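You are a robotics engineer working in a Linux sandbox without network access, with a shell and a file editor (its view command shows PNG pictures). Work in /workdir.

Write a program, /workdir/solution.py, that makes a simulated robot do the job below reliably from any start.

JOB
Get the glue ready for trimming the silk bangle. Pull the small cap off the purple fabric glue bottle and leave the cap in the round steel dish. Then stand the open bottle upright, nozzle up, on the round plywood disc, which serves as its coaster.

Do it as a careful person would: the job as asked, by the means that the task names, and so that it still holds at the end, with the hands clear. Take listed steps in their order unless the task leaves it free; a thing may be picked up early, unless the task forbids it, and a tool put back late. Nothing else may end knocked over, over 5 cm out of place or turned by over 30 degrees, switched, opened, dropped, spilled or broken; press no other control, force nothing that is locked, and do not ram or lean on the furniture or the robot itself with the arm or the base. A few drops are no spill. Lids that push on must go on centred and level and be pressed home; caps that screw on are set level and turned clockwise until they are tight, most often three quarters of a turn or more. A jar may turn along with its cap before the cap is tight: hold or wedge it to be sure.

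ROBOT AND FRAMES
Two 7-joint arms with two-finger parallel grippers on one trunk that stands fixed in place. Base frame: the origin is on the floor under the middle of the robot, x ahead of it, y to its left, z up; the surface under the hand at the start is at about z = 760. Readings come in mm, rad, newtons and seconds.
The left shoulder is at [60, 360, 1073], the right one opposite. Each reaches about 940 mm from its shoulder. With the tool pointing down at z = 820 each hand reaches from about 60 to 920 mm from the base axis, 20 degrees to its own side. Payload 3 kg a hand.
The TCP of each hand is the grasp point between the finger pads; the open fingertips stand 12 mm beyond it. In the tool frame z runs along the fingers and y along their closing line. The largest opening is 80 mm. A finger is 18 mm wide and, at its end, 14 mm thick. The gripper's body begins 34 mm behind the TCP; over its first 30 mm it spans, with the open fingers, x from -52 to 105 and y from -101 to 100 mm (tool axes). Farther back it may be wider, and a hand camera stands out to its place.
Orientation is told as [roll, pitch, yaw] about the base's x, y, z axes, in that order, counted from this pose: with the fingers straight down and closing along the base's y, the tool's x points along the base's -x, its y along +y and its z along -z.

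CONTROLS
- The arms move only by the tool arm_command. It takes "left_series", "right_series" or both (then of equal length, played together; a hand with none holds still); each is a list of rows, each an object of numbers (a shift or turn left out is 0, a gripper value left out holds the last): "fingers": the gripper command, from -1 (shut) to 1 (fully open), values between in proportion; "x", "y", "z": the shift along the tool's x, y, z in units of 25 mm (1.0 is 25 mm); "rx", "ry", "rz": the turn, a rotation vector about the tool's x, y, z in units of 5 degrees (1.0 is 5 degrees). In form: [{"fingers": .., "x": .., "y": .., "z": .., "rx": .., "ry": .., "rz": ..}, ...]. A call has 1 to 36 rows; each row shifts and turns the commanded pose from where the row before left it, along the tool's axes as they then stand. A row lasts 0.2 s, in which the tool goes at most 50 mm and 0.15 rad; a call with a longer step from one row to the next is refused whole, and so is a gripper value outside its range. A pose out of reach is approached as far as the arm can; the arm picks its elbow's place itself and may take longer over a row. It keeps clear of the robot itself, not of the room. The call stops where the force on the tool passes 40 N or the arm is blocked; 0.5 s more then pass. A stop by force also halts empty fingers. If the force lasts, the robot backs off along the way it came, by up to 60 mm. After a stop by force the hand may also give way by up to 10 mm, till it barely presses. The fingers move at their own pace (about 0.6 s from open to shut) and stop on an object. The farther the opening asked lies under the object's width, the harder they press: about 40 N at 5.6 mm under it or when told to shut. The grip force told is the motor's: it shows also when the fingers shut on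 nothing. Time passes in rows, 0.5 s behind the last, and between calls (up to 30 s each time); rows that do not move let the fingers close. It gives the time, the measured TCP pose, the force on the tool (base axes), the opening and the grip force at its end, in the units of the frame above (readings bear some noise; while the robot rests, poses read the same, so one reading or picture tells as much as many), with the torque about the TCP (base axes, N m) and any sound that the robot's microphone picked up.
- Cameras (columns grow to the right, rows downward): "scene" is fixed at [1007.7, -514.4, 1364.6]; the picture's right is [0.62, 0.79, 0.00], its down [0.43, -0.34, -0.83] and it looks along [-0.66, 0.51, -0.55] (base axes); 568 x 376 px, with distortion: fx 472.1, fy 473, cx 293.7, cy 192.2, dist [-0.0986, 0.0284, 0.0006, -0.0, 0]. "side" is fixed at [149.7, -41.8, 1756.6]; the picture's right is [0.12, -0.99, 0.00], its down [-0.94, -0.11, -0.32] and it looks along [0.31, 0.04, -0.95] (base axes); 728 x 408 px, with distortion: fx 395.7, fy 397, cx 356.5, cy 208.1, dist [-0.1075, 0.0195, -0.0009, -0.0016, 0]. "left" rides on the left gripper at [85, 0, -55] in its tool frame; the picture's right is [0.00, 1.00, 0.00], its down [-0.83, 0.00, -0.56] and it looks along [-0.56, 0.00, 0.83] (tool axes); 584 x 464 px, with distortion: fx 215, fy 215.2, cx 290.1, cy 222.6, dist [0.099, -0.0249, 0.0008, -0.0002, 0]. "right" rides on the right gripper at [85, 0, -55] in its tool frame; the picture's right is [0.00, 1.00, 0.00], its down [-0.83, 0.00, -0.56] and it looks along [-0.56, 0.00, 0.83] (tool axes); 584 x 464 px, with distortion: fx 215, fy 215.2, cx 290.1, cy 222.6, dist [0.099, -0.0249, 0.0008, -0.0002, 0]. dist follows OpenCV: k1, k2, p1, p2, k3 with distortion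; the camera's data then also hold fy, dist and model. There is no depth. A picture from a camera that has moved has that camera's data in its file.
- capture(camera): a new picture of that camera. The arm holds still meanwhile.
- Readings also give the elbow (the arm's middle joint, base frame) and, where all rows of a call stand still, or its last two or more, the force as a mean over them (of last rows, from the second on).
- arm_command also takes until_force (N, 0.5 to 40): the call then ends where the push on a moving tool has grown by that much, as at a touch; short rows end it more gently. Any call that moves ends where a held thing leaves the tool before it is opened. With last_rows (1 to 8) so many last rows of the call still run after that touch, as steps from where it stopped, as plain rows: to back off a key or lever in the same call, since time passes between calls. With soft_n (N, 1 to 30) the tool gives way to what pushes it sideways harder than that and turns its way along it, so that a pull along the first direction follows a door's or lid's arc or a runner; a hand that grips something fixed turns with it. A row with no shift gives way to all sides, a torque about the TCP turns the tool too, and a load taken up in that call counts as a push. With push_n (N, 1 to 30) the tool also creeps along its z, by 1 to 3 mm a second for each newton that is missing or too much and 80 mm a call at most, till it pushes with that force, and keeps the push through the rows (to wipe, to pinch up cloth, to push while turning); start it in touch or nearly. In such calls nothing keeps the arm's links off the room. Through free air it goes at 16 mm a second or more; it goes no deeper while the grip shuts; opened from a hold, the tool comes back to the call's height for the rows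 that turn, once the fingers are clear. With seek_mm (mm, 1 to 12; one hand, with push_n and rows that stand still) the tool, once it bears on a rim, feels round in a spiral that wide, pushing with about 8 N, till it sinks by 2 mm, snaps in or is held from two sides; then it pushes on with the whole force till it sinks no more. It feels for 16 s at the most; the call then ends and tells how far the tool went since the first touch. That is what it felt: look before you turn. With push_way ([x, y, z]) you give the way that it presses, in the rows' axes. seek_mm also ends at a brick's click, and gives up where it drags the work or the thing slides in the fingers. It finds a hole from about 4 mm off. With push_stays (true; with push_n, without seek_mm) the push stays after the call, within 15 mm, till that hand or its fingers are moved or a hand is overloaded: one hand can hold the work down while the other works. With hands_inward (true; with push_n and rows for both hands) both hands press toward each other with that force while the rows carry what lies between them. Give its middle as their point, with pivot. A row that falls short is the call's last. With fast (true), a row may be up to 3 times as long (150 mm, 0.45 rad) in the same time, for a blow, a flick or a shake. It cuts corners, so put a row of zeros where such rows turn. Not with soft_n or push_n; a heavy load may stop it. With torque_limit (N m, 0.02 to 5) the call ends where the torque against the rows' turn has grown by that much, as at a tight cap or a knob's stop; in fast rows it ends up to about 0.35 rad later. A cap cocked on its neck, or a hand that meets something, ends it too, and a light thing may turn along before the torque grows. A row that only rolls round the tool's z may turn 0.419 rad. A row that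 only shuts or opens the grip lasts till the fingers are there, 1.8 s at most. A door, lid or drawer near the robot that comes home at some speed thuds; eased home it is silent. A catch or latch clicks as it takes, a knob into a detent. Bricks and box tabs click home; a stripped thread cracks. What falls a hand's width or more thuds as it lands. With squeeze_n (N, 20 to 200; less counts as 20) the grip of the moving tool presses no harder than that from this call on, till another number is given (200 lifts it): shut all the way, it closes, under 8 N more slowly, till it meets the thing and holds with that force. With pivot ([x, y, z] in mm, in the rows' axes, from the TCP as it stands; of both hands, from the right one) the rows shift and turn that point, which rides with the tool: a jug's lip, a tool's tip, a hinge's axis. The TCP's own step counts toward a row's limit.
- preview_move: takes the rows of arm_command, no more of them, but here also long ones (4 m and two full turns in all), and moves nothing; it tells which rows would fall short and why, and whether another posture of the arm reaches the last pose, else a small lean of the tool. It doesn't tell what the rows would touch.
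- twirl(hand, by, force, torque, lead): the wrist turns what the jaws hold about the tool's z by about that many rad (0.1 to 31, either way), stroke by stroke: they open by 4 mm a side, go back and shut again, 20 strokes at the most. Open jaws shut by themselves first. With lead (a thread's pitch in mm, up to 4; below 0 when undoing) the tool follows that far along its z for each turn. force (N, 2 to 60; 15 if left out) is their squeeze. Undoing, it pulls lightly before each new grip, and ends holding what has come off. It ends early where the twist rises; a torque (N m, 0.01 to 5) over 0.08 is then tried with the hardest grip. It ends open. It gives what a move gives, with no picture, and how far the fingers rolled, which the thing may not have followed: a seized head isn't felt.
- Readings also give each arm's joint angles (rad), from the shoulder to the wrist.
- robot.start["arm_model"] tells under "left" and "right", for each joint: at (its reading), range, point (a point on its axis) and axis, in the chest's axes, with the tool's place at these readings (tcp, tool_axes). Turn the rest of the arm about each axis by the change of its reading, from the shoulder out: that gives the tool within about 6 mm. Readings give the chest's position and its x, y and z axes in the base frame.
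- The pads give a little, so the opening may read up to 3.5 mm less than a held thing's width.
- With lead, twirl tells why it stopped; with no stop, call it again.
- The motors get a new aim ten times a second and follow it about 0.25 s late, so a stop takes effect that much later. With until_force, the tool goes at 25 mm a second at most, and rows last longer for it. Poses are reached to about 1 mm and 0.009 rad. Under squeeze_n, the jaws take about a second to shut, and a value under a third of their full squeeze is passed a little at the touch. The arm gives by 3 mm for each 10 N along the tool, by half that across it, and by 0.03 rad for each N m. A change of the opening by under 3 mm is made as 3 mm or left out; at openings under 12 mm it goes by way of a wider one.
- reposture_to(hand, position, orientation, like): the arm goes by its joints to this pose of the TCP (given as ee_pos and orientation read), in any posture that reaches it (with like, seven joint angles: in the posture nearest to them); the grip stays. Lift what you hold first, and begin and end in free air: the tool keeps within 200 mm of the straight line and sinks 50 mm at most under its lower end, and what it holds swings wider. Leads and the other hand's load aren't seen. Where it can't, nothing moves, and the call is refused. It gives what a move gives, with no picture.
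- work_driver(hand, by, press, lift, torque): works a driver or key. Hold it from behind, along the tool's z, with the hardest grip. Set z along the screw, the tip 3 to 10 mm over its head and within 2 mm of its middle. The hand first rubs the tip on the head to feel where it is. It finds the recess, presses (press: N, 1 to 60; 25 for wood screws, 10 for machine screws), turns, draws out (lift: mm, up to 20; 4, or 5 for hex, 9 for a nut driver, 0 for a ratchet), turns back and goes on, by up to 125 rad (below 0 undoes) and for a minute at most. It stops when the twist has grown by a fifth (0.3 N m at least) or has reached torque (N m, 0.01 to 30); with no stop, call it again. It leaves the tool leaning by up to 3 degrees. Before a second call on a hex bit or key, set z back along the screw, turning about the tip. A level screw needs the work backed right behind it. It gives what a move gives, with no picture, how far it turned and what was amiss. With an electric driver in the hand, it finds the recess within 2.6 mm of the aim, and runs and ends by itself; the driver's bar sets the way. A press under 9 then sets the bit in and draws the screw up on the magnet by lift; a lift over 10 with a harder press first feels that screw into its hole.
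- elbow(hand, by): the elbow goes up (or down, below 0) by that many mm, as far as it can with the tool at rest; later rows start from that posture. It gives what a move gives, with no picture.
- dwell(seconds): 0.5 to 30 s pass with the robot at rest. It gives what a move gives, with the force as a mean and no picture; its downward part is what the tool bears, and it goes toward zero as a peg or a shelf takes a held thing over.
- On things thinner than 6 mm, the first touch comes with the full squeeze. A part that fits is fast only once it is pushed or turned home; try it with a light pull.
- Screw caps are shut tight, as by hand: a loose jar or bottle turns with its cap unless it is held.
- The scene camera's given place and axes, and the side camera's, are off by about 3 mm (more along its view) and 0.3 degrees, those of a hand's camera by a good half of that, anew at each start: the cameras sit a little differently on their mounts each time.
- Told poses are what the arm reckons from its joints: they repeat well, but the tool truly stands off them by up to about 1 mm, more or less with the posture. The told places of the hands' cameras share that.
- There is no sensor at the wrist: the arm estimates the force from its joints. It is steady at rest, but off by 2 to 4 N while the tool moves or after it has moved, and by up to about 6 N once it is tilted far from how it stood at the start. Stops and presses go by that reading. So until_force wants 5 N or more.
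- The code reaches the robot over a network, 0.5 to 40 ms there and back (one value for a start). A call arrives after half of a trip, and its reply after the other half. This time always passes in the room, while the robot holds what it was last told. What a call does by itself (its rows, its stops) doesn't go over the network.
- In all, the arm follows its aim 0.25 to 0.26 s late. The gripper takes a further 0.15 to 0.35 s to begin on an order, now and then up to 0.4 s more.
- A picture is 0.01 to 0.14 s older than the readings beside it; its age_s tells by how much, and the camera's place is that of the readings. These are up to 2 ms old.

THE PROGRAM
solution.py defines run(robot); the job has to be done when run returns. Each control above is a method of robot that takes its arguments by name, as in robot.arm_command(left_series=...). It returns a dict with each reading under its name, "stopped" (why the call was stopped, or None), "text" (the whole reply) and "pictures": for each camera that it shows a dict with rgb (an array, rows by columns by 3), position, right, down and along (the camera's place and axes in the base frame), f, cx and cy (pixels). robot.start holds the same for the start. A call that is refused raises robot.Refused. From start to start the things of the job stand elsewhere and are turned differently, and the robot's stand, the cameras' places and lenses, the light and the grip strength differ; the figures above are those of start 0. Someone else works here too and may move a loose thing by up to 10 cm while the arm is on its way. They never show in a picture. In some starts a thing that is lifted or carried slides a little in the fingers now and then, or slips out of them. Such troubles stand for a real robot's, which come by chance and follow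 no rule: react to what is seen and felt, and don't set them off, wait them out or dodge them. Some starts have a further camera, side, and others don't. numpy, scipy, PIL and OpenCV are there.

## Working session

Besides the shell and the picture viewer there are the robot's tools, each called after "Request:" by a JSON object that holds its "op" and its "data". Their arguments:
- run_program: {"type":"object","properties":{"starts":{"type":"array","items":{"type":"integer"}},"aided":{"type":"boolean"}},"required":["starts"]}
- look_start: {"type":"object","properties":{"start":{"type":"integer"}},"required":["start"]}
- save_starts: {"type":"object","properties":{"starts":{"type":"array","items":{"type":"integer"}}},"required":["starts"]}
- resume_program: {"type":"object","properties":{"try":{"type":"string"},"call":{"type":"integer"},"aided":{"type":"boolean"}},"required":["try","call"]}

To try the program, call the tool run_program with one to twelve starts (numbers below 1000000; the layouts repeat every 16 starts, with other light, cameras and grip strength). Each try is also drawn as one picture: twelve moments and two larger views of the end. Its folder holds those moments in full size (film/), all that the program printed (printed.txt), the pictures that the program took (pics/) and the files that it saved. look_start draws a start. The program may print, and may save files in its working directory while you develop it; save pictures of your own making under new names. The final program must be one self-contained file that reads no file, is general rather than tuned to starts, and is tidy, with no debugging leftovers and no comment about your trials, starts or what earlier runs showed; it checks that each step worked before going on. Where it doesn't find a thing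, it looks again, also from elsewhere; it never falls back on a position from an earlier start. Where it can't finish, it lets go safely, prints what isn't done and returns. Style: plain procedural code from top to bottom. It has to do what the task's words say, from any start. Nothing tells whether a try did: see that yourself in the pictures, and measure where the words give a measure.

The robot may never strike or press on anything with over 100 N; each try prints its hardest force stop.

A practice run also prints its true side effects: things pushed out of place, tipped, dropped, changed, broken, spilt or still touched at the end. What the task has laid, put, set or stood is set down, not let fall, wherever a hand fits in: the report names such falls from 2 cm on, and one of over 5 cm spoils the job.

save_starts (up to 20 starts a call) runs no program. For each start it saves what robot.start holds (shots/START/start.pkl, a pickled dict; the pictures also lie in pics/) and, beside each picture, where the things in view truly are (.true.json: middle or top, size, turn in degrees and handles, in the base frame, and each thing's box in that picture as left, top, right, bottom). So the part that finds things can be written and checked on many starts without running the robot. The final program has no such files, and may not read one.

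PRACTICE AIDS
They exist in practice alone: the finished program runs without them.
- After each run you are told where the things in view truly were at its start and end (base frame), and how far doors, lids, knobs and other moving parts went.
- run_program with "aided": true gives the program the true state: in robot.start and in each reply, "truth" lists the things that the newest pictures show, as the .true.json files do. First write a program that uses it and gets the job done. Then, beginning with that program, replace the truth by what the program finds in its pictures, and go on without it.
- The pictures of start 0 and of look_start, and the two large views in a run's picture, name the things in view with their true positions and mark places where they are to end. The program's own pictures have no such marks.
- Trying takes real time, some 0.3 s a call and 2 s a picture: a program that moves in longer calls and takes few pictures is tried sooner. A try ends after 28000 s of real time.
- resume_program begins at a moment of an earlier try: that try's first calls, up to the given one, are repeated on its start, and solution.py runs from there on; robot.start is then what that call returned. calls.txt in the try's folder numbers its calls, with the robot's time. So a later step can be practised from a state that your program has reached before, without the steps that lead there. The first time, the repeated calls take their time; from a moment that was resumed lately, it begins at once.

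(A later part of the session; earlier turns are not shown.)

Request:
{"op": "run_program", "data": {"starts": [720011,736012,752013,768014,784015,800000,816001,832002]}}

```text
start 720011: the program ran to its end; ended at 98 s after 71 calls; force stops 0; side effects: none; picture: runs/027_start720011/film.png
truly, at the start (base frame, mm): fabric glue bottle middle [682.0, 103.0, 779.0], turned 94.0 degrees; steel dish middle [576.0, 225.0, 776.0], turned -79.0 degrees; plywood pendant disc middle [520.0, 95.0, 761.0], turned 20.0 degrees; tweezer leg middle [673.0, -99.0, 764.0], turned to -0.0 degrees (shut 0.0, open 5.0); tweezers middle [685.0, -94.0, 764.0], turned -2.0 degrees; round stone middle [671.0, -180.0, 765.0], turned 35.0 degrees; round stone middle [677.0, -193.0, 765.0], turned -14.0 degrees; round stone middle [683.0, -209.0, 765.0], turned 57.0 degrees; oval stone middle [656.0, -243.0, 765.0], turned -83.0 degrees; oval stone middle [670.0, -229.0, 765.0], turned -11.0 degrees; oval stone middle [706.0, -180.0, 765.0], turned -57.0 degrees; glue cap middle [619.0, 99.0, 779.0], turned 94.0 degrees; oval stone middle [704.0, -200.0, 765.0], turned 33.0 degrees; stone tray middle [685.0, -225.0, 767.0], turned -90.0 degrees; oval stone middle [686.0, -237.0, 765.0], turned -80.0 degrees; round stone middle [697.0, -228.0, 765.0], turned 70.0 degrees
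truly, at the end (base frame, mm): fabric glue bottle middle [523.0, 92.0, 836.0], turned -15.0 degrees; steel dish middle [576.0, 225.0, 776.0], turned -79.0 degrees; plywood pendant disc middle [520.0, 95.0, 761.0], turned 20.0 degrees; glue cap middle [575.0, 224.0, 772.0], turned -86.0 degrees; tweezers middle [685.0, -94.0, 764.0], turned -2.0 degrees; tweezer leg middle [673.0, -99.0, 764.0], turned to -0.0 degrees (shut 0.0, open 5.0); pearl bead chain middle [679.0, 224.0, 761.0]; plastic bangle middle [736.0, 46.0, 766.0], turned -90.0 degrees; oval stone middle [706.0, -180.0, 765.0], turned -57.0 degrees; round stone middle [683.0, -209.0, 765.0], turned 57.0 degrees; gold chain offcut middle [713.0, 252.0, 761.0], turned -90.0 degrees; stone tray middle [685.0, -225.0, 767.0], turned -90.0 degrees; gold ball chain middle [723.0, 201.0, 761.0]; round stone middle [717.0, -208.0, 765.0], turned -21.0 degrees; peacock silk bangle middle [751.0, 242.0, 766.0], turned -90.0 degrees; silk thread spool middle [803.0, 80.0, 774.0], turned 166.0 degrees
truly, parts that move: tweezer leg turns from 0 (shut) to 5 (open) degrees: -0 at the start, -0 to -0 on the way, -0 at the end
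The job is done.

start 736012: the program ran to its end; ended at 95 s after 71 calls; force stops 0; side effects: none; picture: runs/027_start736012/film.png
truly, at the start (base frame, mm): fabric glue bottle middle [682.0, 103.0, 779.0], turned 94.0 degrees; steel dish middle [415.0, 406.0, 776.0], turned 147.0 degrees; plywood pendant disc middle [394.0, 12.0, 761.0], turned 37.0 degrees; round stone middle [671.0, -180.0, 765.0], turned 35.0 degrees; tweezer leg middle [673.0, -100.0, 764.0], turned to -0.0 degrees (shut 0.0, open 5.0); tweezers middle [685.0, -94.0, 764.0], turned -2.0 degrees; round stone middle [677.0, -193.0, 765.0], turned -14.0 degrees; oval stone middle [656.0, -243.0, 765.0], turned -83.0 degrees; oval stone middle [670.0, -229.0, 765.0], turned -11.0 degrees; round stone middle [683.0, -209.0, 765.0], turned 57.0 degrees; stone tray middle [685.0, -225.0, 767.0], turned -90.0 degrees; oval stone middle [706.0, -180.0, 765.0], turned -57.0 degrees; oval stone middle [704.0, -200.0, 765.0], turned 33.0 degrees; oval stone middle [686.0, -237.0, 765.0], turned -80.0 degrees; round stone middle [697.0, -228.0, 765.0], turned 70.0 degrees; round stone middle [717.0, -208.0, 765.0], turned -21.0 degrees
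truly, at the end (base frame, mm): fabric glue bottle middle [396.0, 9.0, 836.0], turned -15.0 degrees; steel dish middle [415.0, 406.0, 776.0], turned 147.0 degrees; plywood pendant disc middle [394.0, 12.0, 761.0], turned 37.0 degrees; glue cap middle [415.0, 407.0, 772.0], turned -88.0 degrees; tweezer leg middle [673.0, -100.0, 764.0], turned to -0.0 degrees (shut 0.0, open 5.0); tweezers middle [685.0, -94.0, 764.0], turned -2.0 degrees; stone tray middle [685.0, -225.0, 767.0], turned -90.0 degrees; pearl bead chain middle [679.0, 224.0, 761.0]; plastic bangle middle [736.0, 46.0, 766.0], turned -90.0 degrees
truly, parts that move: tweezer leg turns from 0 (shut) to 5 (open) degrees: -0 at the start, -0 to -0 on the way, -0 at the end; kitchen scale tare button slides from 0 (shut) to 2 (open) mm: -0 at the start, -0 to -0 on the way, -0 at the end
The job is done.

start 752013: the program ran to its end; ended at 99 s after 72 calls; force stops 0; side effects: none; picture: runs/027_start752013/film.png
truly, at the start (base frame, mm): fabric glue bottle middle [732.0, 53.0, 779.0], turned 94.0 degrees; steel dish middle [443.0, 8.0, 776.0], turned 75.0 degrees; plywood pendant disc middle [509.0, -186.0, 761.0], turned 25.0 degrees; pearl bead chain middle [729.0, 174.0, 761.0]; peacock silk bangle middle [801.0, 192.0, 766.0], turned -90.0 degrees; gold ball chain middle [773.0, 151.0, 761.0]; glue cap middle [669.0, 49.0, 779.0], turned 94.0 degrees; oval stone middle [705.0, -293.0, 765.0], turned -83.0 degrees; round stone middle [721.0, -230.0, 765.0], turned 35.0 degrees; oval stone middle [720.0, -279.0, 765.0], turned -11.0 degrees; round stone middle [727.0, -243.0, 765.0], turned -14.0 degrees; silk strand middle [750.0, 479.0, 761.0]; white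 stone strip middle [740.0, -230.0, 765.0], turned 59.0 degrees; tweezer leg middle [723.0, -150.0, 764.0], turned to -0.0 degrees (shut 0.0, open 5.0); stone tray middle [735.0, -275.0, 767.0], turned -90.0 degrees; tweezers middle [735.0, -144.0, 764.0], turned -2.0 degrees
truly, at the end (base frame, mm): fabric glue bottle middle [510.0, -190.0, 836.0], turned -16.0 degrees; steel dish middle [443.0, 8.0, 776.0], turned 75.0 degrees; plywood pendant disc middle [509.0, -186.0, 761.0], turned 25.0 degrees; glue cap middle [443.0, 5.0, 772.0], turned -87.0 degrees; oval stone middle [720.0, -279.0, 765.0], turned -11.0 degrees; round stone middle [721.0, -230.0, 765.0], turned 35.0 degrees; round stone middle [727.0, -243.0, 765.0], turned -14.0 degrees; stone tray middle [735.0, -275.0, 767.0], turned -90.0 degrees; white stone strip middle [740.0, -230.0, 765.0], turned 59.0 degrees; oval stone middle [754.0, -250.0, 765.0], turned 33.0 degrees; oval stone middle [756.0, -230.0, 765.0], turned -57.0 degrees; pearl chain offcut middle [770.0, -274.0, 765.0], turned -145.0 degrees; round stone middle [767.0, -258.0, 765.0], turned -21.0 degrees; tweezer leg middle [723.0, -150.0, 764.0], turned to -0.0 degrees (shut 0.0, open 5.0); tweezers middle [735.0, -144.0, 764.0], turned -2.0 degrees; red stone strip middle [772.0, -228.0, 765.0], turned -81.0 degrees
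truly, parts that move: tweezer leg turns from 0 (shut) to 5 (open) degrees: -0 at the start, -0 to -0 on the way, -0 at the end
The job is done.

start 768014: the program ran to its end; ended at 128 s after 96 calls; force stops 0; side effects: none; picture: runs/027_start768014/film.png
truly, at the start (base frame, mm): fabric glue bottle middle [682.0, 103.0, 779.0], turned 94.0 degrees; steel dish middle [456.0, 390.0, 776.0], turned -168.0 degrees; plywood pendant disc middle [645.0, 14.0, 761.0], turned -114.0 degrees; tweezer leg middle [673.0, -99.0, 764.0], turned to -0.0 degrees (shut 0.0, open 5.0); tweezers middle [685.0, -94.0, 764.0], turned -2.0 degrees; white stone strip middle [690.0, -180.0, 765.0], turned 59.0 degrees; round stone middle [671.0, -180.0, 765.0], turned 35.0 degrees; oval stone middle [706.0, -180.0, 765.0], turned -57.0 degrees; round stone middle [677.0, -193.0, 765.0], turned -14.0 degrees; oval stone middle [704.0, -200.0, 765.0], turned 33.0 degrees; round stone middle [683.0, -209.0, 765.0], turned 57.0 degrees; round stone middle [717.0, -208.0, 765.0], turned -21.0 degrees; round stone middle [697.0, -228.0, 765.0], turned 70.0 degrees; oval stone middle [670.0, -229.0, 765.0], turned -11.0 degrees; stone tray middle [685.0, -225.0, 767.0], turned -90.0 degrees; oval stone middle [686.0, -237.0, 765.0], turned -80.0 degrees
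truly, at the end (base frame, mm): fabric glue bottle middle [643.0, 15.0, 836.0], turned 4.0 degrees; steel dish middle [456.0, 390.0, 776.0], turned -168.0 degrees; plywood pendant disc middle [645.0, 14.0, 761.0], turned -114.0 degrees; tweezer leg middle [673.0, -99.0, 764.0], turned to -0.0 degrees (shut 0.0, open 5.0); tweezers middle [685.0, -94.0, 764.0], turned -2.0 degrees; round stone middle [671.0, -180.0, 765.0], turned 35.0 degrees; round stone middle [677.0, -193.0, 765.0], turned -14.0 degrees; oval stone middle [706.0, -180.0, 765.0], turned -57.0 degrees; pearl bead chain middle [679.0, 224.0, 761.0]; round stone middle [683.0, -209.0, 765.0], turned 57.0 degrees; oval stone middle [704.0, -200.0, 765.0], turned 33.0 degrees; round stone middle [717.0, -208.0, 765.0], turned -21.0 degrees; stone tray middle [685.0, -225.0, 767.0], turned -90.0 degrees; round stone middle [697.0, -228.0, 765.0], turned 70.0 degrees; gold ball chain middle [723.0, 201.0, 761.0]; oval stone middle [686.0, -237.0, 765.0], turned -80.0 degrees
truly, parts that move: tweezer leg turns from 0 (shut) to 5 (open) degrees: -0 at the start, -0 to -0 on the way, -0 at the end
Trying again: the bottle slipped out of the right hand
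The job is done.

start 784015: the program ran to its end; ended at 145 s after 110 calls; force stops 0; side effects: none; picture: runs/027_start784015/film.png
truly, at the start (base frame, mm): fabric glue bottle middle [632.0, 53.0, 779.0], turned 94.0 degrees; steel dish middle [463.0, 374.0, 776.0], turned 159.0 degrees; plywood pendant disc middle [445.0, 40.0, 761.0], turned -1.0 degrees; round stone middle [621.0, -230.0, 765.0], turned 35.0 degrees; round stone middle [627.0, -243.0, 765.0], turned -14.0 degrees; round stone middle [632.0, -259.0, 765.0], turned 57.0 degrees; oval stone middle [620.0, -279.0, 765.0], turned -11.0 degrees; oval stone middle [605.0, -293.0, 765.0], turned -83.0 degrees; oval stone middle [656.0, -230.0, 765.0], turned -57.0 degrees; oval stone middle [654.0, -250.0, 765.0], turned 33.0 degrees; stone tray middle [635.0, -275.0, 767.0], turned -90.0 degrees; oval stone middle [636.0, -287.0, 765.0], turned -80.0 degrees; tweezer leg middle [623.0, -150.0, 764.0], turned to -0.0 degrees (shut 0.0, open 5.0); round stone middle [647.0, -278.0, 765.0], turned 70.0 degrees; tweezers middle [635.0, -144.0, 764.0], turned -2.0 degrees; round stone middle [667.0, -258.0, 765.0], turned -21.0 degrees
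truly, at the end (base frame, mm): fabric glue bottle middle [447.0, 36.0, 836.0], turned -165.0 degrees; steel dish middle [463.0, 374.0, 776.0], turned 159.0 degrees; plywood pendant disc middle [445.0, 40.0, 761.0], turned -1.0 degrees; glue cap middle [466.0, 374.0, 772.0], turned 87.0 degrees; tweezers middle [635.0, -144.0, 764.0], turned -2.0 degrees; tweezer leg middle [623.0, -150.0, 764.0], turned to -0.0 degrees (shut 0.0, open 5.0); pearl bead chain middle [629.0, 174.0, 761.0]; plastic bangle middle [685.0, -4.0, 766.0], turned -90.0 degrees; oval stone middle [656.0, -230.0, 765.0], turned -57.0 degrees; gold chain offcut middle [663.0, 202.0, 761.0], turned -90.0 degrees; stone tray middle [635.0, -275.0, 767.0], turned -90.0 degrees; gold ball chain middle [673.0, 151.0, 761.0]; peacock silk bangle middle [701.0, 192.0, 766.0], turned -90.0 degrees; silk thread spool middle [753.0, 30.0, 774.0], turned 166.0 degrees; silver thread end middle [742.0, 103.0, 760.0]; silk strand middle [586.0, 501.0, 761.0]
truly, parts that move: tweezer leg turns from 0 (shut) to 5 (open) degrees: -0 at the start, -0 to -0 on the way, -0 at the end
Trying again: the bottle slipped out of the right hand
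Trying again: the bottle slipped out of the right hand
The job is done.

start 800000: the program ran to its end; ended at 96 s after 71 calls; force stops 0; side effects: none; picture: runs/027_start800000/film.png
truly, at the start (base frame, mm): fabric glue bottle middle [682.0, 53.0, 779.0], turned 94.0 degrees; steel dish middle [454.0, 283.0, 776.0], turned 175.0 degrees; plywood pendant disc middle [384.0, -287.0, 761.0], turned 149.0 degrees; glue cap middle [619.0, 49.0, 779.0], turned 94.0 degrees; oval stone middle [656.0, -293.0, 765.0], turned -83.0 degrees; oval stone middle [670.0, -279.0, 765.0], turned -11.0 degrees; blue stone strip middle [672.0, -309.0, 765.0], turned -8.0 degrees; pearl bead chain middle [679.0, 174.0, 761.0]; round stone middle [683.0, -259.0, 765.0], turned 57.0 degrees; oval stone middle [686.0, -287.0, 765.0], turned -80.0 degrees; round stone middle [677.0, -243.0, 765.0], turned -14.0 degrees; round stone middle [671.0, -230.0, 765.0], turned 35.0 degrees; stone tray middle [685.0, -275.0, 767.0], turned -90.0 degrees; round stone middle [697.0, -278.0, 765.0], turned 70.0 degrees; white stone strip middle [690.0, -230.0, 765.0], turned 59.0 degrees; oval stone middle [704.0, -250.0, 765.0], turned 33.0 degrees
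truly, at the end (base frame, mm): fabric glue bottle middle [384.0, -287.0, 836.0], turned -15.0 degrees; steel dish middle [454.0, 283.0, 776.0], turned 175.0 degrees; plywood pendant disc middle [384.0, -287.0, 761.0], turned 149.0 degrees; oval stone middle [656.0, -293.0, 765.0], turned -83.0 degrees; blue stone strip middle [672.0, -309.0, 765.0], turned -8.0 degrees; oval stone middle [670.0, -279.0, 765.0], turned -11.0 degrees; oval stone middle [686.0, -287.0, 765.0], turned -80.0 degrees; stone tray middle [685.0, -275.0, 767.0], turned -90.0 degrees; round stone middle [683.0, -259.0, 765.0], turned 57.0 degrees; round stone middle [677.0, -243.0, 765.0], turned -14.0 degrees; round stone middle [671.0, -230.0, 765.0], turned 35.0 degrees; round stone middle [697.0, -278.0, 765.0], turned 70.0 degrees; tweezers middle [685.0, -144.0, 764.0], turned -2.0 degrees; tweezer leg middle [673.0, -149.0, 764.0], turned to -0.0 degrees (shut 0.0, open 5.0); white stone strip middle [690.0, -230.0, 765.0], turned 59.0 degrees; oval stone middle [704.0, -250.0, 765.0], turned 33.0 degrees
truly, parts that move: tweezer leg turns from 0 (shut) to 5 (open) degrees: -0 at the start, -0 to -0 on the way, -0 at the end
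The job is done.

start 816001: the program ran to its end; ended at 107 s after 77 calls; force stops 0; side effects: none; picture: runs/027_start816001/film.png
truly, at the start (base frame, mm): fabric glue bottle middle [682.0, 53.0, 779.0], turned 94.0 degrees; steel dish middle [428.0, -33.0, 776.0], turned 27.0 degrees; plywood pendant disc middle [633.0, 124.0, 761.0], turned -91.0 degrees; round stone middle [671.0, -230.0, 765.0], turned 35.0 degrees; tweezer leg middle [673.0, -150.0, 764.0], turned to -0.0 degrees (shut 0.0, open 5.0); tweezers middle [685.0, -144.0, 764.0], turned -2.0 degrees; round stone middle [677.0, -243.0, 765.0], turned -14.0 degrees; round stone middle [682.0, -259.0, 765.0], turned 57.0 degrees; oval stone middle [655.0, -293.0, 765.0], turned -83.0 degrees; oval stone middle [670.0, -279.0, 765.0], turned -11.0 degrees; oval stone middle [706.0, -230.0, 765.0], turned -57.0 degrees; stone tray middle [685.0, -275.0, 767.0], turned -90.0 degrees; oval stone middle [704.0, -250.0, 765.0], turned 33.0 degrees; oval stone middle [686.0, -287.0, 765.0], turned -80.0 degrees; round stone middle [697.0, -278.0, 765.0], turned 70.0 degrees; blue stone strip middle [672.0, -309.0, 765.0], turned -8.0 degrees
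truly, at the end (base frame, mm): fabric glue bottle middle [634.0, 125.0, 836.0], turned -15.0 degrees; steel dish middle [428.0, -33.0, 776.0], turned 27.0 degrees; plywood pendant disc middle [633.0, 124.0, 761.0], turned -91.0 degrees; plastic bangle middle [735.0, -4.0, 766.0], turned -90.0 degrees; pearl bead chain middle [679.0, 174.0, 761.0]; tweezers middle [685.0, -144.0, 764.0], turned -2.0 degrees; silk thread spool middle [803.0, 30.0, 774.0], turned 166.0 degrees; gold chain offcut middle [725.0, 227.0, 761.0], turned -90.0 degrees; tweezer leg middle [673.0, -150.0, 764.0], turned to -0.0 degrees (shut 0.0, open 5.0); gold ball chain middle [723.0, 151.0, 761.0]; peacock silk bangle middle [751.0, 192.0, 766.0], turned -90.0 degrees; silver thread end middle [792.0, 103.0, 760.0]; silk thread spool middle [840.0, 51.0, 774.0], turned 165.0 degrees; glue cap middle [425.0, -33.0, 772.0], turned -87.0 degrees; silk strand middle [636.0, 501.0, 761.0]; silk strand middle [700.0, 479.0, 761.0]
truly, parts that move: tweezer leg turns from 0 (shut) to 5 (open) degrees: -0 at the start, -0 to -0 on the way, -0 at the end
The job is done.

start 832002: the program ran to its end; ended at 152 s after 109 calls; force stops 0; side effects: none; picture: runs/027_start832002/film.png
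truly, at the start (base frame, mm): fabric glue bottle middle [682.0, 53.0, 779.0], turned 94.0 degrees; steel dish middle [578.0, 167.0, 776.0], turned 35.0 degrees; plywood pendant disc middle [614.0, -58.0, 761.0], turned -117.0 degrees; tweezer leg middle [673.0, -150.0, 764.0], turned to -0.0 degrees (shut 0.0, open 5.0); tweezers middle [685.0, -144.0, 764.0], turned -2.0 degrees; round stone middle [671.0, -230.0, 765.0], turned 35.0 degrees; round stone middle [677.0, -243.0, 765.0], turned -14.0 degrees; oval stone middle [655.0, -293.0, 765.0], turned -83.0 degrees; white stone strip middle [690.0, -230.0, 765.0], turned 59.0 degrees; oval stone middle [670.0, -279.0, 765.0], turned -11.0 degrees; round stone middle [682.0, -259.0, 765.0], turned 57.0 degrees; stone tray middle [685.0, -275.0, 767.0], turned -90.0 degrees; oval stone middle [706.0, -230.0, 765.0], turned -57.0 degrees; oval stone middle [686.0, -287.0, 765.0], turned -80.0 degrees; oval stone middle [704.0, -250.0, 765.0], turned 33.0 degrees; round stone middle [697.0, -278.0, 765.0], turned 70.0 degrees
truly, at the end (base frame, mm): fabric glue bottle middle [614.0, -59.0, 836.0], turned -15.0 degrees; steel dish middle [578.0, 167.0, 776.0], turned 35.0 degrees; plywood pendant disc middle [614.0, -58.0, 761.0], turned -117.0 degrees; glue cap middle [578.0, 166.0, 782.0], turned -22.0 degrees; tweezer leg middle [673.0, -150.0, 764.0], turned to -0.0 degrees (shut 0.0, open 5.0); tweezers middle [685.0, -144.0, 764.0], turned -2.0 degrees; round stone middle [671.0, -230.0, 765.0], turned 35.0 degrees; round stone middle [677.0, -243.0, 765.0], turned -14.0 degrees; oval stone middle [706.0, -230.0, 765.0], turned -57.0 degrees; round stone middle [682.0, -259.0, 765.0], turned 57.0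 degrees; oval stone middle [704.0, -250.0, 765.0], turned 33.0 degrees; oval stone middle [670.0, -279.0, 765.0], turned -11.0 degrees; oval stone middle [655.0, -293.0, 765.0], turned -83.0 degrees; stone tray middle [685.0, -275.0, 767.0], turned -90.0 degrees; round stone middle [697.0, -278.0, 765.0], turned 70.0 degrees; round stone middle [717.0, -258.0, 765.0], turned -21.0 degrees
truly, parts that move: tweezer leg turns from 0 (shut) to 5 (open) degrees: -0 at the start, -0 to -0 on the way, -0 at the end
Trying again: the bottle slipped out of the right hand
Trying again: the cap slipped out of the left hand
The job is done.
```

```bash
cd /workdir; python dev/endsheet.py dev/pics/e.png 026 027; python -c "
from PIL import Image
Image.open('dev/pics/e.png').resize((1200,750),Image.LANCZOS).save('dev/pics/ends_026_027.png')"
for d in runs/02[4-7]_start*; do cmp -s $d/solution.py solution.py || echo differs $d; done
echo tries $(ls -d runs/02[4-7]_start* | wc -l); echo with trouble $(grep -l "Trying again" runs/02[4-7]_start*/printed.txt | wc -l); cat runs/02[4-7]_start*/printed.txt | sort | uniq -c; grep -nE "truth|pickle|open\(|_LOG|HOOK|_prelude" solution.py; tail -5 solution.py
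```

```text
tries 32
with trouble 9
     32 The job is done.
     20 Trying again: the bottle slipped out of the right hand
      1 Trying again: the cap slipped out of the left hand
            print("Giving up:", reason)
            break
    withdraw(robot)
    undone = [words for goal, _, words in STEPS if not known[goal]]
    print("Not done: " + "; ".join(undone) if undone else "The job is done.")
```

View /workdir/dev/pics/ends_026_027.png

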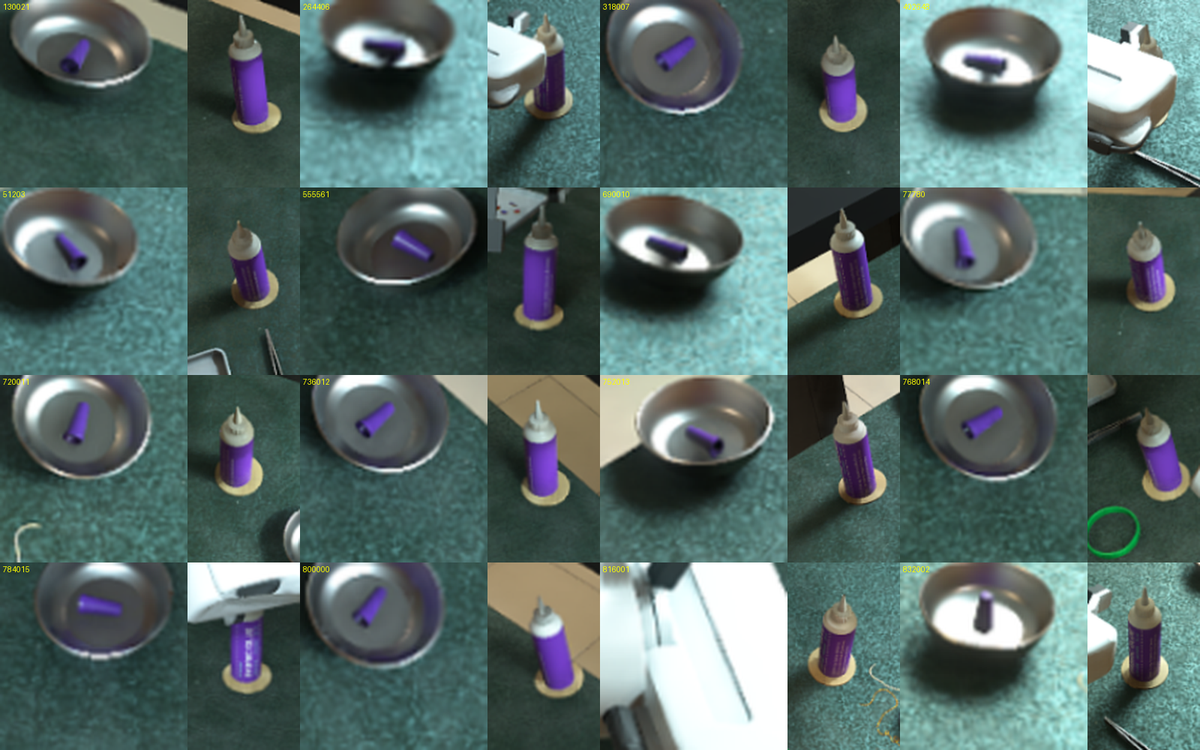

